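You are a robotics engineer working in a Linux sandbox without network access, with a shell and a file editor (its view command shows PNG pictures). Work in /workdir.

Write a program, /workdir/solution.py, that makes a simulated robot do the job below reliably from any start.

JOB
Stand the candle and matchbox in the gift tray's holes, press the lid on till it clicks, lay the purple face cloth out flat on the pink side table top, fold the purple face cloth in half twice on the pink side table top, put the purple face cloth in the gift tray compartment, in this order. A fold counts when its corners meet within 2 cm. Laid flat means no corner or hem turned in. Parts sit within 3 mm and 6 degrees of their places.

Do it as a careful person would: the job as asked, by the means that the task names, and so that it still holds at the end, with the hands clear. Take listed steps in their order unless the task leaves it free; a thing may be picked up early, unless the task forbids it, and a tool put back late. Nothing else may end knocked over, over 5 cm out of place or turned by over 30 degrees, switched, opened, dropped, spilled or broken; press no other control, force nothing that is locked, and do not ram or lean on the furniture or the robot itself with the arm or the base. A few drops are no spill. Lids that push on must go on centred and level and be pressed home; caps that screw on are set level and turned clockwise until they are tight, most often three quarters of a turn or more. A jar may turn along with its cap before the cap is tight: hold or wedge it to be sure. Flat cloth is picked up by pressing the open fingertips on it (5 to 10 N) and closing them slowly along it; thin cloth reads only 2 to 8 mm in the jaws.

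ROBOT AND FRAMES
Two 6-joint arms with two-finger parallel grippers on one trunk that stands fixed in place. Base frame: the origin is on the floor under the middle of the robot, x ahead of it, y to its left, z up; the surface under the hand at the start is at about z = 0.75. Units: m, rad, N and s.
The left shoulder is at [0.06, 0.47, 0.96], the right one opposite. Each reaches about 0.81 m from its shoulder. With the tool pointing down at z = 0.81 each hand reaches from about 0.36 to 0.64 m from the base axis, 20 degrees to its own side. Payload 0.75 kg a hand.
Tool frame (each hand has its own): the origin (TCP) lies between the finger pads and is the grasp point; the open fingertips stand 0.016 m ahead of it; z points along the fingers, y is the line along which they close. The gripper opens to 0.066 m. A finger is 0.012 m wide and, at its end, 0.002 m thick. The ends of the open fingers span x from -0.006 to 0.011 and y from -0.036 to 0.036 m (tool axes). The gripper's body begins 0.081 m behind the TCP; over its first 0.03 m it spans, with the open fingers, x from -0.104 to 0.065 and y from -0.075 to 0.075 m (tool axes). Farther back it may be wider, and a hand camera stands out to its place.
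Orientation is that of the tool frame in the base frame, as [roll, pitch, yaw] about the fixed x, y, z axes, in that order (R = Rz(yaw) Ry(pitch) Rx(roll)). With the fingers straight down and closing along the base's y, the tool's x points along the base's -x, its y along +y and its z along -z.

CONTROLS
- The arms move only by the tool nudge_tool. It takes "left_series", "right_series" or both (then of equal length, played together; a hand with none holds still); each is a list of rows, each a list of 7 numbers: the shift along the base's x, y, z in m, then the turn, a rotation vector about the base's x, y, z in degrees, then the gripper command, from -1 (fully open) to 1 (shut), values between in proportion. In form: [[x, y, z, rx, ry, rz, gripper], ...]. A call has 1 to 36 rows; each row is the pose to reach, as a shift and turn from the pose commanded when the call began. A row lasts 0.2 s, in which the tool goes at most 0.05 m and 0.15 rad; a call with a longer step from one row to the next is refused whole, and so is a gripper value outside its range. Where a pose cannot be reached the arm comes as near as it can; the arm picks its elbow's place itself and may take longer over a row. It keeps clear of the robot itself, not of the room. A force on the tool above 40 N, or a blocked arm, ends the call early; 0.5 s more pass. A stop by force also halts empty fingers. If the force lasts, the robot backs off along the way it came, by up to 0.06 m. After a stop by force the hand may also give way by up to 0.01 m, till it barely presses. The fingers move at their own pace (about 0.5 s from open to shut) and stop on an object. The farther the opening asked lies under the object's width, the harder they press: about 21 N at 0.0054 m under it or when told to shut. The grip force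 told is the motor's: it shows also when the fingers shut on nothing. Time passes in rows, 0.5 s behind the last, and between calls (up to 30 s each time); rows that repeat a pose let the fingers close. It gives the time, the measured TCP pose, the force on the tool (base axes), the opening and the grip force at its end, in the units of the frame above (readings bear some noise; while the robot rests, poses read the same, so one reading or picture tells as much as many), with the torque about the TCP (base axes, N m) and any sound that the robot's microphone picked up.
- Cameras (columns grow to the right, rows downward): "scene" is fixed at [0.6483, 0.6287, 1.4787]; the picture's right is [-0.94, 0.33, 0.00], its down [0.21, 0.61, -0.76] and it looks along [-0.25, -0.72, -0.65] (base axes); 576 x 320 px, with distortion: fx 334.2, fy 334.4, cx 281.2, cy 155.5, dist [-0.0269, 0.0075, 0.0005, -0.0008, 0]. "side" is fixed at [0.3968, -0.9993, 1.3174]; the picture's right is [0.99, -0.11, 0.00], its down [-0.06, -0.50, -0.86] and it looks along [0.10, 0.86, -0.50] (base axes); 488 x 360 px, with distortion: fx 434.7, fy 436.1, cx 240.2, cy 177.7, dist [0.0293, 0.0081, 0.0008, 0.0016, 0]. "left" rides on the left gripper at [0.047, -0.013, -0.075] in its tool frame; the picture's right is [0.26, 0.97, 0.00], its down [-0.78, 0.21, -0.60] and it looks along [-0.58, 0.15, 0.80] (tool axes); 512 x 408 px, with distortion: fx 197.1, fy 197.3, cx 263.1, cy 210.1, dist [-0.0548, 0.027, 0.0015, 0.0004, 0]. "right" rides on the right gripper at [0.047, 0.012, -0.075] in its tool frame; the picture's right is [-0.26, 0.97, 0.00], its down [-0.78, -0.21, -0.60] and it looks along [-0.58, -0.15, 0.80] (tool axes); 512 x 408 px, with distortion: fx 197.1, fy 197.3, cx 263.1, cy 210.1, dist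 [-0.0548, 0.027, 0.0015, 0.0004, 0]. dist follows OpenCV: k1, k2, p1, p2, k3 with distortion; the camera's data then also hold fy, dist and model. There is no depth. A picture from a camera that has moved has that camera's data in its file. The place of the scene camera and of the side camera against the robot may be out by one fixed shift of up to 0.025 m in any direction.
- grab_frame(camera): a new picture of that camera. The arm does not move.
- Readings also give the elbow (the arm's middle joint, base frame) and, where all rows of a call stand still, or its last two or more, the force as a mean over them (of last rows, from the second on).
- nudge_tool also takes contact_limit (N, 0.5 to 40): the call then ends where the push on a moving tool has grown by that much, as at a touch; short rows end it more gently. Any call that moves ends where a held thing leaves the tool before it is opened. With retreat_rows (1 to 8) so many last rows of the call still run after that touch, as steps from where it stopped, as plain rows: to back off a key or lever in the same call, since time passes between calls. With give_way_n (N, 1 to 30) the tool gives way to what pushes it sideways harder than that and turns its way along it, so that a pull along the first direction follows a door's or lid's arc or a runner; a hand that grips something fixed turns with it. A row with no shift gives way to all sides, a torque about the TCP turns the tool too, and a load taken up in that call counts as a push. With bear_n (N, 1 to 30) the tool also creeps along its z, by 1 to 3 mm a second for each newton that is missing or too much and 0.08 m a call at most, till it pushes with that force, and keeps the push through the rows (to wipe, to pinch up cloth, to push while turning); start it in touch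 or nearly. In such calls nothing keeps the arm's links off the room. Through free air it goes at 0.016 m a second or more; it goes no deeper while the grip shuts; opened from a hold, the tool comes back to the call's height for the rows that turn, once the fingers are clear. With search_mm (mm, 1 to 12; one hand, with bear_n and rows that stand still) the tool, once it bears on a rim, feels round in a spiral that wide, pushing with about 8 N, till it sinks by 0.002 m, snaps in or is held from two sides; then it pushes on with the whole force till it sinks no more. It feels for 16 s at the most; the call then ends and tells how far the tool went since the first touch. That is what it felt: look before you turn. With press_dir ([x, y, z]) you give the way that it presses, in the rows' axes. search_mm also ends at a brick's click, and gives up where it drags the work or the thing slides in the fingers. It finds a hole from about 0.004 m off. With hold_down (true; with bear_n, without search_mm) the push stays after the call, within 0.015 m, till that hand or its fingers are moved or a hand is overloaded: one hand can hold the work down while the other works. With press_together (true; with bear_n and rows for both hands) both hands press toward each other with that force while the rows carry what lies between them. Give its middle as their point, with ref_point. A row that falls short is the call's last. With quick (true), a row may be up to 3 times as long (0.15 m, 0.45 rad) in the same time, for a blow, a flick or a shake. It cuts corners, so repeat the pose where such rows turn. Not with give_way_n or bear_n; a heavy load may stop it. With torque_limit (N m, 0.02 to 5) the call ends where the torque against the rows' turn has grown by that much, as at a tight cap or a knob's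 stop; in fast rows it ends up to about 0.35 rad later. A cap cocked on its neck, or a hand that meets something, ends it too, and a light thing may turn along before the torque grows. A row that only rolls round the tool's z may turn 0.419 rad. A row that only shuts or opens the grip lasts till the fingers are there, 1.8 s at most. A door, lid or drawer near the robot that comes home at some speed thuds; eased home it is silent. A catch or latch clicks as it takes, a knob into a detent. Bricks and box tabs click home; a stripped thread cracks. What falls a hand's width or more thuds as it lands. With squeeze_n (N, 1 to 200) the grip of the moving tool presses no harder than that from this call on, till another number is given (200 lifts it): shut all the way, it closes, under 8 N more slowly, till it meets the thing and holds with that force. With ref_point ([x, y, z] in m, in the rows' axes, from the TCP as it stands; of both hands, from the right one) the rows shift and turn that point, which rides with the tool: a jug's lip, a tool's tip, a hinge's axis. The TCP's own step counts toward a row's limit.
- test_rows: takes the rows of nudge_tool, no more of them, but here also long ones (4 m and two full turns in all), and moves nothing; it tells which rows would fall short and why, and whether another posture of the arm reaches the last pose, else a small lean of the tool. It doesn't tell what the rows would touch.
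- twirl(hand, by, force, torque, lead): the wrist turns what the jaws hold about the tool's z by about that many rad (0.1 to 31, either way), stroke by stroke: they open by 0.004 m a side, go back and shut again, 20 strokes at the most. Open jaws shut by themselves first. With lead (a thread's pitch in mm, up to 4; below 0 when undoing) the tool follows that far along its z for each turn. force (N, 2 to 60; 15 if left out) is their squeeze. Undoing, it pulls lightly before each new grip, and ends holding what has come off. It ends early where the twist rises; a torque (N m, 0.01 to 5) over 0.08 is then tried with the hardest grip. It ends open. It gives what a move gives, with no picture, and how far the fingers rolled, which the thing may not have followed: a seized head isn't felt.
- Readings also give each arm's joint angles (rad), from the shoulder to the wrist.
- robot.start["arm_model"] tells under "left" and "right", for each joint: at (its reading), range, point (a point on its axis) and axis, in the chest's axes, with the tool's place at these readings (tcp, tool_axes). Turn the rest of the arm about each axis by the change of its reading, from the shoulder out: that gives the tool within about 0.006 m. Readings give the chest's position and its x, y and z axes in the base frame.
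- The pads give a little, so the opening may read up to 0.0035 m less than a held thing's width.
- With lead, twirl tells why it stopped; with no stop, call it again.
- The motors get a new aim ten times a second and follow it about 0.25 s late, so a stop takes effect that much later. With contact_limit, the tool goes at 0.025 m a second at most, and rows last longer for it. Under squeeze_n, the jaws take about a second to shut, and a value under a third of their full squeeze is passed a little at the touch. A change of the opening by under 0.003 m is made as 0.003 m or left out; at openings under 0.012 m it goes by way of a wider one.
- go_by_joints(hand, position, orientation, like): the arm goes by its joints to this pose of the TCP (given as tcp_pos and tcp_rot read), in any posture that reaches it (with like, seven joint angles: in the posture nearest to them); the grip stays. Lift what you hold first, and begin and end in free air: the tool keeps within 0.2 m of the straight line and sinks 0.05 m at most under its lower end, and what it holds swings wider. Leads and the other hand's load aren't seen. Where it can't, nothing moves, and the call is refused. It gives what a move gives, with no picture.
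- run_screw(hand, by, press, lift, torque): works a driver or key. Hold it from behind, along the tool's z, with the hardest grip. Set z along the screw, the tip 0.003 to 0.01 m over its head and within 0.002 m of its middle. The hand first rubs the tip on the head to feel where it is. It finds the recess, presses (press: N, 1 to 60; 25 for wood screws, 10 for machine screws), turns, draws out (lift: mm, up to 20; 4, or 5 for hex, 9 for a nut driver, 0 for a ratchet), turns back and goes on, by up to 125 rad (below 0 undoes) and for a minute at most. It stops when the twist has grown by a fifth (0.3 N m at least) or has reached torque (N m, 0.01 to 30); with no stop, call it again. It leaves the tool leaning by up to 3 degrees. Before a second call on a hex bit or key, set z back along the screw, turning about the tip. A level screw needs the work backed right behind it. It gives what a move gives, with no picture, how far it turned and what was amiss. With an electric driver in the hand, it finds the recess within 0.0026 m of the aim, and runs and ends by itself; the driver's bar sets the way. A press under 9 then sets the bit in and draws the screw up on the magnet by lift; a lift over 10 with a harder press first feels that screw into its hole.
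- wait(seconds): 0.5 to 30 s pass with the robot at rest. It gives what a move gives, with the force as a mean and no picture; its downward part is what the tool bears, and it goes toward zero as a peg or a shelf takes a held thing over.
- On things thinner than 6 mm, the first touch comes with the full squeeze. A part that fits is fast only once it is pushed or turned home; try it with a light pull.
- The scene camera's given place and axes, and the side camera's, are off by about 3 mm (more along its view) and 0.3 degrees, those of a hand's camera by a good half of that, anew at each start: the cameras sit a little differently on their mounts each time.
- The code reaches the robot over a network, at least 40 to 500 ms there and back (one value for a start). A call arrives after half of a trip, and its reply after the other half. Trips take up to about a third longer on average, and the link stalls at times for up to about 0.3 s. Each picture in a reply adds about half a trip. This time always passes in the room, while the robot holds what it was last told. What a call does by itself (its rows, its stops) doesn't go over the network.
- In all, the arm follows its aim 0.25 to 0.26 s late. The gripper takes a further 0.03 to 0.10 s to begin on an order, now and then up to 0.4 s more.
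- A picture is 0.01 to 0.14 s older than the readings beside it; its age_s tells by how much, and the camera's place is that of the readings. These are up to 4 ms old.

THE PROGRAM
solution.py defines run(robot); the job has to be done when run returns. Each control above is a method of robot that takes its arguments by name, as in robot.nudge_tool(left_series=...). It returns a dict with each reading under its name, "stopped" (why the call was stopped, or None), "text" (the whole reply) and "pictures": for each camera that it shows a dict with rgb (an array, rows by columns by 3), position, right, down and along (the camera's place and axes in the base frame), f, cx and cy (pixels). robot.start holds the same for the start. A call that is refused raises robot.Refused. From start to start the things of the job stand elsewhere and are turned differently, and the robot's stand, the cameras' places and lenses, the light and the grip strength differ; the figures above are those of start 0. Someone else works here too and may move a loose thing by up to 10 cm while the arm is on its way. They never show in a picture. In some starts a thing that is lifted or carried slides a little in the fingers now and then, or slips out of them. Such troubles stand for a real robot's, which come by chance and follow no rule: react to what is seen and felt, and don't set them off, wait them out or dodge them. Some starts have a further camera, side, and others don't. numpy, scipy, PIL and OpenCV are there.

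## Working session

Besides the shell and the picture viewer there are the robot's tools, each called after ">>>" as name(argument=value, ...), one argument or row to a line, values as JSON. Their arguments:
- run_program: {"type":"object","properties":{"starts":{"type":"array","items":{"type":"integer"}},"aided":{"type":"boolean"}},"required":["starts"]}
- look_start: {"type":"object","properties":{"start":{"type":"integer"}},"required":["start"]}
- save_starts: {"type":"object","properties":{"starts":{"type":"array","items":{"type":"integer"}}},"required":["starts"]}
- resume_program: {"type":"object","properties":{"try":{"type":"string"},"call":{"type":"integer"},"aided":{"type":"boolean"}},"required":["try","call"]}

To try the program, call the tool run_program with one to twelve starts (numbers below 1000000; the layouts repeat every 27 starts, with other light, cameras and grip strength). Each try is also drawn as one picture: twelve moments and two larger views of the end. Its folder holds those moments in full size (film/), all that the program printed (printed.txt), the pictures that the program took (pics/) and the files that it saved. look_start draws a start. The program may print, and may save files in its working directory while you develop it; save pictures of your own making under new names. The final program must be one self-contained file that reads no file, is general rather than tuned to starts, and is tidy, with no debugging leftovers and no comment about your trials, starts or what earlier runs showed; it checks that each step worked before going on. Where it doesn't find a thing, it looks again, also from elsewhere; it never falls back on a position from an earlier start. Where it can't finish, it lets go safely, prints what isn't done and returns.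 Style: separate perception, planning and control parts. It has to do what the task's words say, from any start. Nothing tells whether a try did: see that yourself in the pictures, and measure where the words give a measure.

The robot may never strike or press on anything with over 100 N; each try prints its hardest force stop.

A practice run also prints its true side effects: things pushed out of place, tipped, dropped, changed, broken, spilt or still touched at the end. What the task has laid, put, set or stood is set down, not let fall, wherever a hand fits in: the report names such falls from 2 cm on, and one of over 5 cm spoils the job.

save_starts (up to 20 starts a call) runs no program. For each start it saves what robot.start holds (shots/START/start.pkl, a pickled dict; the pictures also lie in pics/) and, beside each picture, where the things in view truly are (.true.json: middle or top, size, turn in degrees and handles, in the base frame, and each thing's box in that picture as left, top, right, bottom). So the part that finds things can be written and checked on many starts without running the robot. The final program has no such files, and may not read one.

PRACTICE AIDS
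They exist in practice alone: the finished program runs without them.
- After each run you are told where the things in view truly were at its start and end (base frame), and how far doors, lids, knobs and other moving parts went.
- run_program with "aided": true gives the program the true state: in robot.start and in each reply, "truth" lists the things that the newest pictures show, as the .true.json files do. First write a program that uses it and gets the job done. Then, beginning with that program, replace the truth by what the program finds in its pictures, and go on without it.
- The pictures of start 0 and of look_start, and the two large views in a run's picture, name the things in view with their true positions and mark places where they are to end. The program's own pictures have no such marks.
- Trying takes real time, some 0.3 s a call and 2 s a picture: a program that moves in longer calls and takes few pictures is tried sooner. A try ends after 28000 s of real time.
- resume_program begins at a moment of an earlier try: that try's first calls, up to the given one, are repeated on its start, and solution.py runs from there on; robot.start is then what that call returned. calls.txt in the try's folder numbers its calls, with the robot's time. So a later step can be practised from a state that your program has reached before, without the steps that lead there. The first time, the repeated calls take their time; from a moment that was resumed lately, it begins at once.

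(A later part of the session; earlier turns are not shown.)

>>> run_program(
  starts=[109,110,111,112,113,114,115,116,117,118,119,84],
  aided=true,
)

```text
start 109: the program ran to its end; ended at 40 s after 25 calls; force stops 0; side effects: none; picture: runs/036_start109/film.png
truly, at the start (base frame, m): lavender tin candle middle [0.589, -0.046, 0.776], turned 149.0 degrees; teal matchbox middle [0.445, -0.405, 0.768], turned -145.0 degrees; gold tin lid middle [0.367, -0.4, 0.758], turned 74.0 degrees; purple face cloth middle [0.598, -0.505, 0.77], its own corners [[0.608, -0.43, 0.754], [0.541, -0.504, 0.753], [0.6, -0.647, 0.753], [0.687, -0.429, 0.754]], 34% lying open; pink side table top top [0.533, -0.058, 0.75], turned -90.0 degrees; gift tray compartment top [0.412, -0.141, 0.755], turned -90.0 degrees; green paint tube cap middle [0.657, 0.579, 0.911], turned 178.0 degrees; pink glass bead middle [0.444, 0.567, 0.757], turned -50.0 degrees; dropper bottle cap middle [0.661, 0.682, 0.948], turned -90.0 degrees; pink fragrance oil bottle cap middle [0.683, 0.632, 0.958], turned -90.0 degrees; yellow fragrance oil bottle cap middle [0.651, 0.722, 0.962], turned -90.0 degrees; green glass bead middle [0.463, 0.587, 0.756], turned -10.0 degrees; green resin bow middle [0.444, 0.593, 0.752], turned -110.0 degrees; curled wax shaving middle [0.377, 0.579, 0.751], turned -2.0 degrees; curled wax shaving middle [0.41, 0.611, 0.751], turned 33.0 degrees; black resin bow middle [0.437, 0.623, 0.752], turned -90.0 degrees
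truly, at the end (base frame, m): lavender tin candle middle [0.675, -0.088, 0.776], turned 149.0 degrees; teal matchbox middle [0.445, -0.405, 0.768], turned -145.0 degrees; gold tin lid middle [0.367, -0.4, 0.758], turned 74.0 degrees; purple face cloth middle [0.598, -0.505, 0.77], its own corners [[0.608, -0.43, 0.754], [0.541, -0.504, 0.753], [0.6, -0.647, 0.753], [0.687, -0.429, 0.754]], 34% lying open; pink side table top top [0.533, -0.058, 0.75], turned -90.0 degrees; gift tray compartment top [0.412, -0.141, 0.755], turned -90.0 degrees; wooden gift tray middle [0.412, -0.18, 0.762], turned -90.0 degrees; small film bag middle [0.493, 0.506, 0.752]; snow globe middle [0.669, 0.475, 0.894], turned -90.0 degrees; white thread spool middle [0.646, 0.402, 0.778], turned -90.0 degrees; steel tweezers middle [0.318, 0.592, 0.754], turned 1.0 degrees; boxed eraser middle [0.656, 0.356, 0.782], turned -94.0 degrees; clear craft case lid middle [0.681, 0.341, 0.82], turned to -0.0 degrees (shut 0.0, open 170.0); tweezers leaf middle [0.305, 0.601, 0.755], turned to -0.0 degrees (shut 6.0, open 0.0); pink bauble middle [0.655, 0.28, 0.785], turned -90.0 degrees; teal mini stamp middle [0.663, 0.399, 0.782], turned -90.0 degrees
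truly, parts that move: tweezers leaf turns from 6 (shut) to 0 (open) degrees: -0 at the start, -0 to -0 on the way, -0 at the end; clear craft case lid turns from 0 (shut) to 170 (open) degrees: -0 at the start, -0 to -0 on the way, -0 at the end; upper organiser drawer slides from 0 (shut) to 62 (open) mm: 0 at the start, 0 to 0 on the way, 0 at the end
Stopped: the candle is out of reach. Not done: stand the candle in its hole; stand the matchbox in its slot; put the lid on; press the lid home; lay the cloth out and fold it twice; put the cloth in the compartment.
calls 25 real 43

start 110: the program ran to its end; ended at 310 s after 220 calls; force stops 0; side effects: none; picture: runs/036_start110/film.png
truly, at the start (base frame, m): lavender tin candle middle [0.577, -0.106, 0.776], turned 156.0 degrees; teal matchbox middle [0.417, -0.405, 0.768], turned 165.0 degrees; gold tin lid middle [0.588, -0.258, 0.758], turned 160.0 degrees; purple face cloth middle [0.511, -0.474, 0.771], its own corners [[0.517, -0.407, 0.753], [0.452, -0.481, 0.753], [0.551, -0.613, 0.753], [0.572, -0.386, 0.754]], 33% lying open; pink side table top top [0.533, -0.058, 0.75], turned -90.0 degrees; gift tray compartment top [0.412, -0.141, 0.755], turned -90.0 degrees; wooden gift tray middle [0.412, -0.18, 0.762], turned -90.0 degrees; toy frog middle [0.702, 0.053, 0.814], turned -104.0 degrees; toy mouse middle [0.708, 0.104, 0.803], turned -104.0 degrees; toy duck middle [0.71, 0.138, 0.792], turned -98.0 degrees; toy crab middle [0.698, 0.176, 0.797], turned -98.0 degrees; toy owl middle [0.762, 0.051, 0.846], turned -104.0 degrees; toy lamb middle [0.698, 0.212, 0.796], turned -98.0 degrees; toy pig middle [0.761, 0.099, 0.847], turned -104.0 degrees; clear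 display stand middle [0.734, 0.126, 0.783], turned -90.0 degrees; pink bauble middle [0.655, 0.28, 0.785], turned -90.0 degrees
truly, at the end (base frame, m): lavender tin candle middle [0.454, -0.279, 0.781], turned 148.0 degrees; teal matchbox middle [0.356, -0.279, 0.773], turned -89.0 degrees; gold tin lid middle [0.454, -0.279, 0.802], turned 166.0 degrees; purple face cloth middle [0.409, -0.137, 0.768], its own corners [[0.471, -0.064, 0.77], [0.472, -0.067, 0.764], [0.469, -0.068, 0.758], [0.468, -0.078, 0.784]], 25% lying open; pink side table top top [0.533, -0.058, 0.75], turned -90.0 degrees; gift tray compartment top [0.412, -0.14, 0.755], turned -90.0 degrees; wooden gift tray middle [0.412, -0.179, 0.762], turned -90.0 degrees; small film bag middle [0.493, 0.506, 0.752]; steel tweezers middle [0.318, 0.592, 0.754], turned 1.0 degrees; snow globe middle [0.669, 0.475, 0.894], turned -90.0 degrees; white thread spool middle [0.646, 0.402, 0.778], turned -90.0 degrees; boxed eraser middle [0.656, 0.356, 0.782], turned -94.0 degrees; clear craft case lid middle [0.681, 0.341, 0.82], turned to -0.0 degrees (shut 0.0, open 170.0); pink bauble middle [0.655, 0.28, 0.785], turned -90.0 degrees; teal mini stamp middle [0.663, 0.399, 0.782], turned -90.0 degrees; upper organiser drawer middle [0.666, 0.477, 0.816], slid to 0.0 (shut 0.0, open 0.062)
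truly, parts that move: clear craft case lid turns from 0 (shut) to 170 (open) degrees: -0 at the start, -0 to -0 on the way, -0 at the end; upper organiser drawer slides from 0 (shut) to 62 (open) mm: 0 at the start, 0 to 0 on the way, 0 at the end; pale pink case lid turns from 0 (shut) to 170 (open) degrees: 0 at the start, 0 to 0 on the way, 0 at the end; bright pink case lid turns from 0 (shut) to 170 (open) degrees: 0 at the start, 0 to 0 on the way, 0 at the end; pink table drawer slides from 0 (shut) to 210 (open) mm: 0 at the start, 0 to 0 on the way, 0 at the end; tweezers leaf turns from 6 (shut) to 0 (open) degrees: -0 at the start, -0 to -0 on the way, -0 at the end
calls 220 real 592

start 111: the program ran to its end; ended at 964 s after 534 calls; force stops 0; side effects: none; picture: runs/036_start111/film.png
truly, at the start (base frame, m): lavender tin candle middle [0.609, -0.122, 0.776], turned 155.0 degrees; teal matchbox middle [0.446, -0.404, 0.768], turned 56.0 degrees; gold tin lid middle [0.616, -0.286, 0.758], turned 146.0 degrees; purple face cloth middle [0.622, -0.488, 0.771], its own corners [[0.595, -0.413, 0.756], [0.572, -0.511, 0.753], [0.69, -0.614, 0.753], [0.663, -0.389, 0.754]], 33% lying open; pink side table top top [0.533, -0.058, 0.75], turned -90.0 degrees; gift tray compartment top [0.412, -0.141, 0.755], turned -90.0 degrees; wooden gift tray middle [0.412, -0.18, 0.762], turned -90.0 degrees; toy frog middle [0.702, 0.053, 0.814], turned -104.0 degrees; toy mouse middle [0.708, 0.104, 0.803], turned -104.0 degrees; toy crab middle [0.698, 0.176, 0.797], turned -98.0 degrees; toy duck middle [0.71, 0.138, 0.792], turned -98.0 degrees; toy owl middle [0.762, 0.051, 0.846], turned -104.0 degrees; toy pig middle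 [0.761, 0.099, 0.847], turned -104.0 degrees; toy lamb middle [0.698, 0.212, 0.796], turned -98.0 degrees
truly, at the end (base frame, m): lavender tin candle middle [0.451, -0.281, 0.781], turned 149.0 degrees; teal matchbox middle [0.353, -0.28, 0.773], turned 90.0 degrees; gold tin lid middle [0.451, -0.281, 0.802], turned 154.0 degrees; purple face cloth middle [0.407, -0.139, 0.768], its own corners [[0.464, -0.067, 0.766], [0.465, -0.067, 0.772], [0.474, -0.079, 0.775], [0.469, -0.068, 0.758]], 26% lying open; pink side table top top [0.533, -0.058, 0.75], turned -90.0 degrees; gift tray compartment top [0.409, -0.142, 0.755], turned -90.0 degrees; wooden gift tray middle [0.409, -0.181, 0.762], turned -90.0 degrees; small film bag middle [0.493, 0.506, 0.752]; snow globe middle [0.669, 0.475, 0.894], turned -90.0 degrees; steel tweezers middle [0.318, 0.592, 0.754], turned 1.0 degrees; white thread spool middle [0.646, 0.402, 0.778], turned -90.0 degrees; boxed eraser middle [0.656, 0.356, 0.782], turned -94.0 degrees; clear craft case lid middle [0.681, 0.341, 0.82], turned to -0.0 degrees (shut 0.0, open 170.0); pink bauble middle [0.655, 0.28, 0.785], turned -90.0 degrees; teal mini stamp middle [0.663, 0.399, 0.782], turned -90.0 degrees; upper organiser drawer middle [0.666, 0.477, 0.816], slid to 0.0 (shut 0.0, open 0.062)
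truly, parts that move: clear craft case lid turns from 0 (shut) to 170 (open) degrees: -0 at the start, -0 to -0 on the way, -0 at the end; upper organiser drawer slides from 0 (shut) to 62 (open) mm: 0 at the start, 0 to 0 on the way, 0 at the end; tweezers leaf turns from 6 (shut) to 0 (open) degrees: -0 at the start, -0 to -0 on the way, -0 at the end; pale pink case lid turns from 0 (shut) to 170 (open) degrees: 0 at the start, 0 to 0 on the way, 0 at the end; bright pink case lid turns from 0 (shut) to 170 (open) degrees: 0 at the start, 0 to 0 on the way, 0 at the end; pink table drawer slides from 0 (shut) to 210 (open) mm: 0 at the start, 0 to 0 on the way, 0 at the end
calls 534 real 2082

start 112: the program ran to its end; ended at 1054 s after 563 calls; force stops 0; side effects: none; picture: runs/036_start112/film.png
truly, at the start (base frame, m): lavender tin candle middle [0.646, -0.11, 0.776], turned 77.0 degrees; teal matchbox middle [0.365, -0.434, 0.768], turned -150.0 degrees; gold tin lid middle [0.599, -0.24, 0.758], turned -167.0 degrees; purple face cloth middle [0.549, -0.515, 0.772], its own corners [[0.561, -0.436, 0.757], [0.497, -0.514, 0.753], [0.554, -0.656, 0.753], [0.638, -0.444, 0.755]], 33% lying open; pink side table top top [0.533, -0.058, 0.75], turned -90.0 degrees; gift tray compartment top [0.412, -0.141, 0.755], turned -90.0 degrees; wooden gift tray middle [0.412, -0.18, 0.762], turned -90.0 degrees; toy frog middle [0.702, 0.053, 0.814], turned -104.0 degrees
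truly, at the end (base frame, m): lavender tin candle middle [0.451, -0.28, 0.781], turned 72.0 degrees; teal matchbox middle [0.353, -0.28, 0.773], turned -90.0 degrees; gold tin lid middle [0.451, -0.28, 0.802], turned -163.0 degrees; purple face cloth middle [0.41, -0.14, 0.768], its own corners [[0.473, -0.079, 0.777], [0.473, -0.072, 0.758], [0.471, -0.071, 0.764], [0.47, -0.065, 0.77]], 26% lying open; pink side table top top [0.533, -0.058, 0.75], turned -90.0 degrees; gift tray compartment top [0.41, -0.142, 0.755], turned -90.0 degrees; wooden gift tray middle [0.41, -0.181, 0.762], turned -90.0 degrees; small film bag middle [0.494, 0.506, 0.752]; steel tweezers middle [0.318, 0.592, 0.754], turned 1.0 degrees; snow globe middle [0.67, 0.475, 0.894], turned -90.0 degrees; white thread spool middle [0.647, 0.402, 0.778], turned -90.0 degrees; boxed eraser middle [0.656, 0.356, 0.782], turned -94.0 degrees; clear craft case lid middle [0.681, 0.341, 0.82], turned to -0.0 degrees (shut 0.0, open 170.0); pink bauble middle [0.655, 0.28, 0.785], turned -90.0 degrees; teal mini stamp middle [0.663, 0.399, 0.782], turned -90.0 degrees; candle tin middle [0.337, 0.639, 0.763], turned -90.0 degrees
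truly, parts that move: clear craft case lid turns from 0 (shut) to 170 (open) degrees: -0 at the start, -0 to -0 on the way, -0 at the end; upper organiser drawer slides from 0 (shut) to 62 (open) mm: 0 at the start, 0 to 0 on the way, 0 at the end; bright pink case lid turns from 0 (shut) to 170 (open) degrees: 0 at the start, 0 to 0 on the way, 0 at the end; pale pink case lid turns from 0 (shut) to 170 (open) degrees: 0 at the start, 0 to 0 on the way, 0 at the end; pink table drawer slides from 0 (shut) to 210 (open) mm: 0 at the start, 0 to 0 on the way, 0 at the end; tweezers leaf turns from 6 (shut) to 0 (open) degrees: -0 at the start, -0 to -0 on the way, -0 at the end; lower organiser drawer slides from 0 (shut) to 62 (open) mm: 0 at the start, 0 to 0 on the way, 0 at the end
calls 563 real 2077

start 113: the program ran to its end; ended at 512 s after 345 calls; force stops 0; side effects: none; picture: runs/036_start113/film.png
truly, at the start (base frame, m): lavender tin candle middle [0.611, -0.149, 0.776], turned -18.0 degrees; teal matchbox middle [0.462, -0.452, 0.768], turned -38.0 degrees; gold tin lid middle [0.596, -0.263, 0.758], turned -99.0 degrees; purple face cloth middle [0.589, -0.503, 0.773], its own corners [[0.588, -0.426, 0.753], [0.544, -0.511, 0.753], [0.623, -0.64, 0.753], [0.658, -0.42, 0.754]], 32% lying open; pink side table top top [0.533, -0.058, 0.75], turned -90.0 degrees; gift tray compartment top [0.412, -0.141, 0.755], turned -90.0 degrees; wooden gift tray middle [0.412, -0.18, 0.762], turned -90.0 degrees
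truly, at the end (base frame, m): lavender tin candle middle [0.453, -0.279, 0.781], turned -22.0 degrees; teal matchbox middle [0.355, -0.279, 0.773], turned 90.0 degrees; gold tin lid middle [0.453, -0.279, 0.802], turned -93.0 degrees; purple face cloth middle [0.408, -0.14, 0.768], its own corners [[0.475, -0.075, 0.772], [0.466, -0.073, 0.765], [0.474, -0.07, 0.758], [0.48, -0.082, 0.778]], 27% lying open; pink side table top top [0.533, -0.058, 0.75], turned -90.0 degrees; gift tray compartment top [0.411, -0.142, 0.755], turned -90.0 degrees; wooden gift tray middle [0.411, -0.181, 0.762], turned -90.0 degrees; snow globe middle [0.67, 0.475, 0.894], turned -90.0 degrees; white thread spool middle [0.647, 0.402, 0.778], turned -90.0 degrees; boxed eraser middle [0.656, 0.356, 0.782], turned -94.0 degrees; clear craft case lid middle [0.681, 0.341, 0.82], turned to -0.0 degrees (shut 0.0, open 170.0); pink bauble middle [0.655, 0.28, 0.785], turned -90.0 degrees; teal mini stamp middle [0.663, 0.399, 0.782], turned -90.0 degrees; upper organiser drawer middle [0.666, 0.477, 0.816], slid to 0.0 (shut 0.0, open 0.062); clear craft case middle [0.694, 0.341, 0.82], turned -90.0 degrees; pale pink case lid middle [0.718, 0.382, 0.842], turned to 0.0 degrees (shut 0.0, open 170.0)
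truly, parts that move: clear craft case lid turns from 0 (shut) to 170 (open) degrees: -0 at the start, -0 to -0 on the way, -0 at the end; pale pink case lid turns from 0 (shut) to 170 (open) degrees: 0 at the start, 0 to 0 on the way, 0 at the end; bright pink case lid turns from 0 (shut) to 170 (open) degrees: 0 at the start, 0 to 0 on the way, 0 at the end; upper organiser drawer slides from 0 (shut) to 62 (open) mm: 0 at the start, 0 to 0 on the way, 0 at the end; pink table drawer slides from 0 (shut) to 210 (open) mm: 0 at the start, 0 to 0 on the way, 0 at the end; tweezers leaf turns from 6 (shut) to 0 (open) degrees: -0 at the start, -0 to -0 on the way, -0 at the end; lower organiser drawer slides from 0 (shut) to 62 (open) mm: 0 at the start, 0 to 0 on the way, 0 at the end
calls 345 real 1116

start 114: the program ran to its end; ended at 457 s after 240 calls; force stops 0; side effects: none; picture: runs/036_start114/film.png
truly, at the start (base frame, m): lavender tin candle middle [0.633, -0.135, 0.776], turned -25.0 degrees; teal matchbox middle [0.393, -0.534, 0.768], turned -17.0 degrees; gold tin lid middle [0.614, -0.313, 0.758], turned -158.0 degrees; purple face cloth middle [0.603, -0.441, 0.771], its own corners [[0.589, -0.372, 0.756], [0.551, -0.466, 0.753], [0.669, -0.578, 0.753], [0.626, -0.353, 0.753]], 35% lying open; pink side table top top [0.533, -0.058, 0.75], turned -90.0 degrees; gift tray compartment top [0.412, -0.141, 0.755], turned -90.0 degrees; wooden gift tray middle [0.412, -0.18, 0.762], turned -90.0 degrees; toy frog middle [0.702, 0.053, 0.814], turned -104.0 degrees
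truly, at the end (base frame, m): lavender tin candle middle [0.454, -0.279, 0.781], turned -29.0 degrees; teal matchbox middle [0.356, -0.279, 0.773], turned 90.0 degrees; gold tin lid middle [0.454, -0.279, 0.802], turned -103.0 degrees; purple face cloth middle [0.412, -0.136, 0.768], its own corners [[0.475, -0.069, 0.759], [0.48, -0.077, 0.779], [0.477, -0.066, 0.77], [0.472, -0.067, 0.765]], 25% lying open; pink side table top top [0.533, -0.058, 0.75], turned -90.0 degrees; gift tray compartment top [0.413, -0.141, 0.755], turned -90.0 degrees; wooden gift tray middle [0.412, -0.18, 0.762], turned -90.0 degrees; small film bag middle [0.493, 0.506, 0.752]; snow globe middle [0.669, 0.475, 0.894], turned -90.0 degrees; white thread spool middle [0.646, 0.402, 0.778], turned -90.0 degrees; boxed eraser middle [0.656, 0.356, 0.782], turned -94.0 degrees; clear craft case lid middle [0.681, 0.341, 0.82], turned to -0.0 degrees (shut 0.0, open 170.0); pink bauble middle [0.655, 0.28, 0.785], turned -90.0 degrees; teal mini stamp middle [0.663, 0.399, 0.782], turned -90.0 degrees; candle tin middle [0.337, 0.639, 0.763], turned -90.0 degrees; upper organiser drawer middle [0.666, 0.477, 0.816], slid to 0.0 (shut 0.0, open 0.062)
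truly, parts that move: clear craft case lid turns from 0 (shut) to 170 (open) degrees: -0 at the start, -0 to -0 on the way, -0 at the end; upper organiser drawer slides from 0 (shut) to 62 (open) mm: 0 at the start, 0 to 0 on the way, 0 at the end; pale pink case lid turns from 0 (shut) to 170 (open) degrees: 0 at the start, 0 to 0 on the way, 0 at the end; bright pink case lid turns from 0 (shut) to 170 (open) degrees: 0 at the start, 0 to 0 on the way, 0 at the end; pink table drawer slides from 0 (shut) to 210 (open) mm: 0 at the start, 0 to 0 on the way, 0 at the end; tweezers leaf turns from 6 (shut) to 0 (open) degrees: -0 at the start, -0 to -0 on the way, -0 at the end
calls 240 real 828

start 115: the program ran to its end; ended at 1814 s after 1113 calls; force stops 0; side effects: none; picture: runs/036_start115/film.png
truly, at the start (base frame, m): lavender tin candle middle [0.57, -0.056, 0.776], turned 151.0 degrees; teal matchbox middle [0.449, -0.411, 0.768], turned -36.0 degrees; gold tin lid middle [0.591, -0.218, 0.758], turned 179.0 degrees; purple face cloth middle [0.605, -0.474, 0.771], its own corners [[0.616, -0.398, 0.758], [0.549, -0.474, 0.753], [0.606, -0.617, 0.753], [0.69, -0.403, 0.754]], 34% lying open; pink side table top top [0.533, -0.058, 0.75], turned -90.0 degrees; gift tray compartment top [0.412, -0.141, 0.755], turned -90.0 degrees; curled wax shaving middle [0.413, 0.596, 0.751], turned 50.0 degrees; curled wax shaving middle [0.41, 0.611, 0.751], turned 33.0 degrees; curled wax shaving middle [0.415, 0.586, 0.751], turned 45.0 degrees; curled wax shaving middle [0.402, 0.618, 0.751], turned 21.0 degrees; curled wax shaving middle [0.378, 0.615, 0.751], turned 53.0 degrees; curled wax shaving middle [0.421, 0.58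, 0.751], turned 47.0 degrees; curled wax shaving middle [0.378, 0.579, 0.751], turned -2.0 degrees; pink glass bead middle [0.444, 0.567, 0.757], turned -50.0 degrees; curled wax shaving middle [0.405, 0.567, 0.751], turned 0.0 degrees; curled wax shaving middle [0.388, 0.568, 0.751], turned 105.0 degrees
truly, at the end (base frame, m): lavender tin candle middle [0.457, -0.277, 0.781], turned 142.0 degrees; teal matchbox middle [0.359, -0.278, 0.773], turned 92.0 degrees; gold tin lid middle [0.457, -0.277, 0.802], turned 180.0 degrees; purple face cloth middle [0.409, -0.136, 0.768], its own corners [[0.472, -0.069, 0.776], [0.462, -0.064, 0.758], [0.463, -0.065, 0.764], [0.463, -0.054, 0.771]], 27% lying open; pink side table top top [0.533, -0.058, 0.75], turned -90.0 degrees; gift tray compartment top [0.413, -0.139, 0.755], turned -89.0 degrees; wooden gift tray middle [0.414, -0.178, 0.762], turned -89.0 degrees; small film bag middle [0.494, 0.506, 0.752]; snow globe middle [0.67, 0.475, 0.894], turned -90.0 degrees; white thread spool middle [0.647, 0.402, 0.778], turned -90.0 degrees; boxed eraser middle [0.656, 0.356, 0.782], turned -94.0 degrees; clear craft case lid middle [0.681, 0.341, 0.82], turned to -0.0 degrees (shut 0.0, open 170.0); pink bauble middle [0.655, 0.28, 0.785], turned -90.0 degrees; teal mini stamp middle [0.663, 0.399, 0.782], turned -90.0 degrees; upper organiser drawer middle [0.666, 0.477, 0.816], slid to 0.0 (shut 0.0, open 0.062); clear craft case middle [0.694, 0.341, 0.82], turned -90.0 degrees
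truly, parts that move: clear craft case lid turns from 0 (shut) to 170 (open) degrees: -0 at the start, -0 to -0 on the way, -0 at the end; pale pink case lid turns from 0 (shut) to 170 (open) degrees: 0 at the start, 0 to 0 on the way, 0 at the end; bright pink case lid turns from 0 (shut) to 170 (open) degrees: 0 at the start, 0 to 0 on the way, 0 at the end; upper organiser drawer slides from 0 (shut) to 62 (open) mm: 0 at the start, 0 to 0 on the way, 0 at the end; pink table drawer slides from 0 (shut) to 210 (open) mm: 0 at the start, 0 to 0 on the way, 0 at the end; tweezers leaf turns from 6 (shut) to 0 (open) degrees: -0 at the start, -0 to -0 on the way, -0 at the end; lower organiser drawer slides from 0 (shut) to 62 (open) mm: 0 at the start, 0 to 0 on the way, 0 at the end
calls 1113 real 3743

start 116: the program ran to its end; ended at 679 s after 361 calls; force stops 0; side effects: none; picture: runs/036_start116/film.png
truly, at the start (base frame, m): lavender tin candle middle [0.396, -0.38, 0.776], turned -14.0 degrees; teal matchbox middle [0.302, -0.418, 0.768], turned 175.0 degrees; gold tin lid middle [0.561, -0.233, 0.758], turned -83.0 degrees; purple face cloth middle [0.542, -0.493, 0.773], its own corners [[0.547, -0.416, 0.753], [0.497, -0.501, 0.753], [0.57, -0.63, 0.753], [0.622, -0.419, 0.755]], 32% lying open; pink side table top top [0.483, -0.058, 0.75], turned -90.0 degrees; gift tray compartment top [0.362, -0.141, 0.755], turned -90.0 degrees; wooden gift tray middle [0.362, -0.18, 0.762], turned -90.0 degrees; toy frog middle [0.652, 0.053, 0.814], turned -104.0 degrees; toy mouse middle [0.658, 0.104, 0.803], turned -104.0 degrees; toy duck middle [0.66, 0.138, 0.792], turned -98.0 degrees; toy crab middle [0.648, 0.176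, 0.797], turned -98.0 degrees; toy owl middle [0.712, 0.051, 0.846], turned -104.0 degrees
truly, at the end (base frame, m): lavender tin candle middle [0.405, -0.278, 0.781], turned 4.0 degrees; teal matchbox middle [0.307, -0.277, 0.773], turned -90.0 degrees; gold tin lid middle [0.405, -0.278, 0.802], turned -78.0 degrees; purple face cloth middle [0.366, -0.132, 0.768], its own corners [[0.432, -0.069, 0.763], [0.436, -0.066, 0.774], [0.436, -0.076, 0.776], [0.428, -0.069, 0.758]], 27% lying open; pink side table top top [0.483, -0.058, 0.75], turned -90.0 degrees; gift tray compartment top [0.363, -0.14, 0.755], turned -90.0 degrees; wooden gift tray middle [0.363, -0.179, 0.762], turned -90.0 degrees; small film bag middle [0.444, 0.506, 0.752]; snow globe middle [0.62, 0.475, 0.894], turned -90.0 degrees; white thread spool middle [0.597, 0.402, 0.778], turned -90.0 degrees; boxed eraser middle [0.606, 0.356, 0.782], turned -94.0 degrees; clear craft case lid middle [0.631, 0.341, 0.82], turned to -0.0 degrees (shut 0.0, open 170.0); pink bauble middle [0.605, 0.28, 0.785], turned -90.0 degrees; teal mini stamp middle [0.613, 0.399, 0.782], turned -90.0 degrees; upper organiser drawer middle [0.616, 0.477, 0.816], slid to 0.0 (shut 0.0, open 0.062); clear craft case middle [0.644, 0.341, 0.82], turned -90.0 degrees
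truly, parts that move: clear craft case lid turns from 0 (shut) to 170 (open) degrees: -0 at the start, -0 to -0 on the way, -0 at the end; upper organiser drawer slides from 0 (shut) to 62 (open) mm: 0 at the start, 0 to 0 on the way, 0 at the end; pale pink case lid turns from 0 (shut) to 170 (open) degrees: 0 at the start, 0 to 0 on the way, 0 at the end; bright pink case lid turns from 0 (shut) to 170 (open) degrees: 0 at the start, 0 to 0 on the way, 0 at the end; lower organiser drawer slides from 0 (shut) to 62 (open) mm: 0 at the start, 0 to 0 on the way, 0 at the end; tweezers leaf turns from 6 (shut) to 0 (open) degrees: -0 at the start, -0 to -0 on the way, -0 at the end
calls 361 real 1411

start 117: the program ran to its end; ended at 351 s after 247 calls; force stops 0; side effects: none; picture: runs/036_start117/film.png
truly, at the start (base frame, m): lavender tin candle middle [0.572, -0.156, 0.776], turned -130.0 degrees; teal matchbox middle [0.58, -0.246, 0.768], turned -173.0 degrees; gold tin lid middle [0.628, -0.32, 0.758], turned -125.0 degrees; purple face cloth middle [0.522, -0.507, 0.772], its own corners [[0.511, -0.437, 0.754], [0.475, -0.531, 0.753], [0.571, -0.641, 0.753], [0.578, -0.413, 0.754]], 33% lying open; pink side table top top [0.533, -0.058, 0.75], turned -90.0 degrees; gift tray compartment top [0.412, -0.141, 0.755], turned -90.0 degrees; wooden gift tray middle [0.412, -0.18, 0.762], turned -90.0 degrees
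truly, at the end (base frame, m): lavender tin candle middle [0.455, -0.278, 0.781], turned -135.0 degrees; teal matchbox middle [0.358, -0.279, 0.773], turned -90.0 degrees; gold tin lid middle [0.455, -0.278, 0.802], turned -114.0 degrees; purple face cloth middle [0.409, -0.132, 0.768], its own corners [[0.469, -0.063, 0.758], [0.465, -0.058, 0.763], [0.467, -0.053, 0.768], [0.462, -0.064, 0.775]], 26% lying open; pink side table top top [0.533, -0.058, 0.75], turned -90.0 degrees; gift tray compartment top [0.413, -0.141, 0.755], turned -90.0 degrees; wooden gift tray middle [0.413, -0.18, 0.762], turned -90.0 degrees; small film bag middle [0.493, 0.506, 0.752]; steel tweezers middle [0.318, 0.592, 0.754], turned 1.0 degrees; snow globe middle [0.669, 0.475, 0.894], turned -90.0 degrees; white thread spool middle [0.646, 0.402, 0.778], turned -90.0 degrees; boxed eraser middle [0.656, 0.356, 0.782], turned -94.0 degrees; clear craft case lid middle [0.681, 0.341, 0.82], turned to -0.0 degrees (shut 0.0, open 170.0); pink bauble middle [0.655, 0.28, 0.785], turned -90.0 degrees; teal mini stamp middle [0.663, 0.399, 0.782], turned -90.0 degrees; upper organiser drawer middle [0.666, 0.477, 0.816], slid to 0.0 (shut 0.0, open 0.062)
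truly, parts that move: clear craft case lid turns from 0 (shut) to 170 (open) degrees: -0 at the start, -0 to -0 on the way, -0 at the end; upper organiser drawer slides from 0 (shut) to 62 (open) mm: 0 at the start, 0 to 0 on the way, 0 at the end; pale pink case lid turns from 0 (shut) to 170 (open) degrees: 0 at the start, 0 to 0 on the way, 0 at the end; bright pink case lid turns from 0 (shut) to 170 (open) degrees: 0 at the start, 0 to 0 on the way, 0 at the end; lower organiser drawer slides from 0 (shut) to 62 (open) mm: 0 at the start, 0 to 0 on the way, 0 at the end; tweezers leaf turns from 6 (shut) to 0 (open) degrees: -0 at the start, -0 to -0 on the way, -0 at the end
calls 247 real 701

start 118: the program ran to its end; ended at 1107 s after 659 calls; force stops 0; side effects: none; picture: runs/036_start118/film.png
truly, at the start (base frame, m): lavender tin candle middle [0.572, -0.059, 0.776], turned -2.0 degrees; teal matchbox middle [0.33, -0.413, 0.768], turned -153.0 degrees; gold tin lid middle [0.536, -0.3, 0.758], turned 99.0 degrees; purple face cloth middle [0.452, -0.496, 0.772], its own corners [[0.476, -0.423, 0.756], [0.398, -0.486, 0.753], [0.435, -0.637, 0.753], [0.548, -0.442, 0.755]], 33% lying open; pink side table top top [0.483, -0.058, 0.75], turned -90.0 degrees; gift tray compartment top [0.362, -0.141, 0.755], turned -90.0 degrees; pink glass bead middle [0.394, 0.567, 0.757], turned -50.0 degrees; green glass bead middle [0.413, 0.587, 0.756], turned -10.0 degrees; purple glass bead middle [0.428, 0.574, 0.756], turned 50.0 degrees; yellow glass bead middle [0.425, 0.609, 0.756], turned -70.0 degrees; green resin bow middle [0.394, 0.593, 0.752], turned -110.0 degrees; cream glass bead middle [0.44, 0.604, 0.755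], turned 30.0 degrees; green paint tube cap middle [0.607, 0.579, 0.911], turned 178.0 degrees; brown resin bow middle [0.408, 0.61, 0.752], turned -15.0 degrees; grey glass bead middle [0.424, 0.626, 0.756], turned -90.0 degrees; black resin bow middle [0.445, 0.586, 0.752], turned 10.0 degrees
truly, at the end (base frame, m): lavender tin candle middle [0.407, -0.277, 0.781], turned 18.0 degrees; teal matchbox middle [0.308, -0.277, 0.773], turned -90.0 degrees; gold tin lid middle [0.407, -0.277, 0.802], turned 110.0 degrees; purple face cloth middle [0.363, -0.133, 0.768], its own corners [[0.424, -0.066, 0.758], [0.422, -0.072, 0.776], [0.423, -0.058, 0.77], [0.42, -0.06, 0.764]], 26% lying open; pink side table top top [0.483, -0.058, 0.75], turned -90.0 degrees; gift tray compartment top [0.364, -0.139, 0.755], turned -90.0 degrees; wooden gift tray middle [0.364, -0.178, 0.762], turned -90.0 degrees; small film bag middle [0.443, 0.506, 0.752]; steel tweezers middle [0.268, 0.592, 0.754], turned 1.0 degrees; snow globe middle [0.619, 0.475, 0.894], turned -90.0 degrees; white thread spool middle [0.596, 0.402, 0.778], turned -90.0 degrees; boxed eraser middle [0.606, 0.356, 0.782], turned -94.0 degrees; clear craft case lid middle [0.631, 0.341, 0.82], turned to -0.0 degrees (shut 0.0, open 170.0); pink bauble middle [0.605, 0.28, 0.785], turned -90.0 degrees; teal mini stamp middle [0.613, 0.399, 0.782], turned -90.0 degrees; upper organiser drawer middle [0.616, 0.477, 0.816], slid to 0.0 (shut 0.0, open 0.062)
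truly, parts that move: clear craft case lid turns from 0 (shut) to 170 (open) degrees: -0 at the start, -0 to -0 on the way, -0 at the end; upper organiser drawer slides from 0 (shut) to 62 (open) mm: 0 at the start, 0 to 0 on the way, 0 at the end; bright pink case lid turns from 0 (shut) to 170 (open) degrees: 0 at the start, 0 to 0 on the way, 0 at the end; pale pink case lid turns from 0 (shut) to 170 (open) degrees: 0 at the start, 0 to 0 on the way, 0 at the end; tweezers leaf turns from 6 (shut) to 0 (open) degrees: -0 at the start, -0 to -0 on the way, -0 at the end; pink table drawer slides from 0 (shut) to 210 (open) mm: 0 at the start, 0 to 0 on the way, 0 at the end; lower organiser drawer slides from 0 (shut) to 62 (open) mm: 0 at the start, 0 to 0 on the way, 0 at the end
calls 659 real 2343

start 119: the program ran to its end; ended at 3589 s after 1887 calls; force stops 0; side effects: none; picture: runs/036_start119/film.png
truly, at the start (base frame, m): lavender tin candle middle [0.619, -0.122, 0.776], turned 81.0 degrees; teal matchbox middle [0.317, -0.469, 0.768], turned -46.0 degrees; gold tin lid middle [0.604, -0.251, 0.758], turned -112.0 degrees; purple face cloth middle [0.502, -0.498, 0.771], its own corners [[0.516, -0.424, 0.755], [0.446, -0.495, 0.753], [0.494, -0.639, 0.753], [0.592, -0.428, 0.754]], 34% lying open; pink side table top top [0.483, -0.058, 0.75], turned -90.0 degrees; gift tray compartment top [0.362, -0.141, 0.755], turned -90.0 degrees; wooden gift tray middle [0.362, -0.18, 0.762], turned -90.0 degrees; toy frog middle [0.652, 0.053, 0.814], turned -104.0 degrees; toy mouse middle [0.658, 0.104, 0.803], turned -104.0 degrees; toy duck middle [0.66, 0.138, 0.792], turned -98.0 degrees; toy crab middle [0.648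, 0.176, 0.797], turned -98.0 degrees; toy owl middle [0.712, 0.051, 0.846], turned -104.0 degrees
truly, at the end (base frame, m): lavender tin candle middle [0.407, -0.278, 0.781], turned 79.0 degrees; teal matchbox middle [0.309, -0.277, 0.773], turned 90.0 degrees; gold tin lid middle [0.407, -0.278, 0.802], turned -104.0 degrees; purple face cloth middle [0.36, -0.137, 0.768], its own corners [[0.433, -0.078, 0.779], [0.424, -0.068, 0.76], [0.423, -0.072, 0.766], [0.416, -0.067, 0.773]], 27% lying open; pink side table top top [0.483, -0.058, 0.75], turned -90.0 degrees; gift tray compartment top [0.365, -0.14, 0.755], turned -90.0 degrees; wooden gift tray middle [0.365, -0.179, 0.762], turned -90.0 degrees; small film bag middle [0.444, 0.506, 0.752]; pink glass bead middle [0.394, 0.567, 0.757], turned -50.0 degrees; snow globe middle [0.62, 0.475, 0.894], turned -90.0 degrees; steel tweezers middle [0.268, 0.592, 0.754], turned 1.0 degrees; white thread spool middle [0.597, 0.402, 0.778], turned -90.0 degrees; boxed eraser middle [0.606, 0.356, 0.782], turned -94.0 degrees; clear craft case lid middle [0.631, 0.341, 0.82], turned to -0.0 degrees (shut 0.0, open 170.0); pink bauble middle [0.605, 0.28, 0.785], turned -90.0 degrees; teal mini stamp middle [0.613, 0.399, 0.782], turned -90.0 degrees
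truly, parts that move: clear craft case lid turns from 0 (shut) to 170 (open) degrees: -0 at the start, -0 to -0 on the way, -0 at the end; upper organiser drawer slides from 0 (shut) to 62 (open) mm: 0 at the start, 0 to 0 on the way, 0 at the end; pale pink case lid turns from 0 (shut) to 170 (open) degrees: 0 at the start, 0 to 0 on the way, 0 at the end; tweezers leaf turns from 6 (shut) to 0 (open) degrees: -0 at the start, -0 to -0 on the way, -0 at the end; bright pink case lid turns from 0 (shut) to 170 (open) degrees: 0 at the start, 0 to 0 on the way, 0 at the end; lower organiser drawer slides from 0 (shut) to 62 (open) mm: 0 at the start, 0 to 0 on the way, 0 at the end; pink table drawer slides from 0 (shut) to 210 (open) mm: 0 at the start, 0 to 0 on the way, 0 at the end
calls 1887 real 7600

start 84: the program ran to its end; ended at 1064 s after 536 calls; force stops 0; side effects: none; picture: runs/036_start84/film.png
truly, at the start (base frame, m): lavender tin candle middle [0.609, -0.122, 0.776], turned 155.0 degrees; teal matchbox middle [0.446, -0.404, 0.768], turned 56.0 degrees; gold tin lid middle [0.616, -0.286, 0.758], turned 146.0 degrees; purple face cloth middle [0.622, -0.488, 0.771], its own corners [[0.595, -0.413, 0.756], [0.572, -0.511, 0.753], [0.69, -0.614, 0.753], [0.663, -0.389, 0.754]], 33% lying open; pink side table top top [0.533, -0.058, 0.75], turned -90.0 degrees; gift tray compartment top [0.412, -0.141, 0.755], turned -90.0 degrees; wooden gift tray middle [0.412, -0.18, 0.762], turned -90.0 degrees; toy frog middle [0.702, 0.053, 0.814], turned -104.0 degrees; toy mouse middle [0.708, 0.104, 0.803], turned -104.0 degrees; toy duck middle [0.71, 0.138, 0.792], turned -98.0 degrees; toy crab middle [0.698, 0.176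, 0.797], turned -98.0 degrees; toy owl middle [0.762, 0.051, 0.846], turned -104.0 degrees; toy pig middle [0.761, 0.099, 0.847], turned -104.0 degrees; toy lamb middle [0.698, 0.212, 0.796], turned -98.0 degrees; clear display stand middle [0.734, 0.126, 0.783], turned -90.0 degrees
truly, at the end (base frame, m): lavender tin candle middle [0.454, -0.28, 0.781], turned 149.0 degrees; teal matchbox middle [0.356, -0.28, 0.773], turned 90.0 degrees; gold tin lid middle [0.454, -0.28, 0.802], turned 154.0 degrees; purple face cloth middle [0.407, -0.138, 0.768], its own corners [[0.47, -0.067, 0.765], [0.475, -0.077, 0.771], [0.471, -0.071, 0.758], [0.459, -0.067, 0.763]], 26% lying open; pink side table top top [0.533, -0.058, 0.75], turned -90.0 degrees; gift tray compartment top [0.413, -0.141, 0.755], turned -90.0 degrees; wooden gift tray middle [0.413, -0.18, 0.762], turned -90.0 degrees; small film bag middle [0.493, 0.506, 0.752]; pink table drawer middle [0.427, 0.387, 0.675], slid to 0.0 (shut 0.0, open 0.21); steel tweezers middle [0.318, 0.592, 0.754], turned 1.0 degrees; snow globe middle [0.669, 0.475, 0.894], turned -90.0 degrees; tweezers leaf middle [0.305, 0.601, 0.755], turned to -0.0 degrees (shut 6.0, open 0.0); white thread spool middle [0.646, 0.402, 0.778], turned -90.0 degrees; boxed eraser middle [0.656, 0.356, 0.782], turned -94.0 degrees; clear craft case lid middle [0.681, 0.341, 0.82], turned to -0.0 degrees (shut 0.0, open 170.0); pink bauble middle [0.655, 0.28, 0.785], turned -90.0 degrees
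truly, parts that move: pink table drawer slides from 0 (shut) to 210 (open) mm: 0 at the start, 0 to 0 on the way, 0 at the end; tweezers leaf turns from 6 (shut) to 0 (open) degrees: -0 at the start, -0 to -0 on the way, -0 at the end; clear craft case lid turns from 0 (shut) to 170 (open) degrees: -0 at the start, -0 to -0 on the way, -0 at the end; upper organiser drawer slides from 0 (shut) to 62 (open) mm: 0 at the start, 0 to 0 on the way, 0 at the end; bright pink case lid turns from 0 (shut) to 170 (open) degrees: 0 at the start, 0 to 0 on the way, 0 at the end; pale pink case lid turns from 0 (shut) to 170 (open) degrees: 0 at the start, 0 to 0 on the way, 0 at the end
calls 536 real 2148
```

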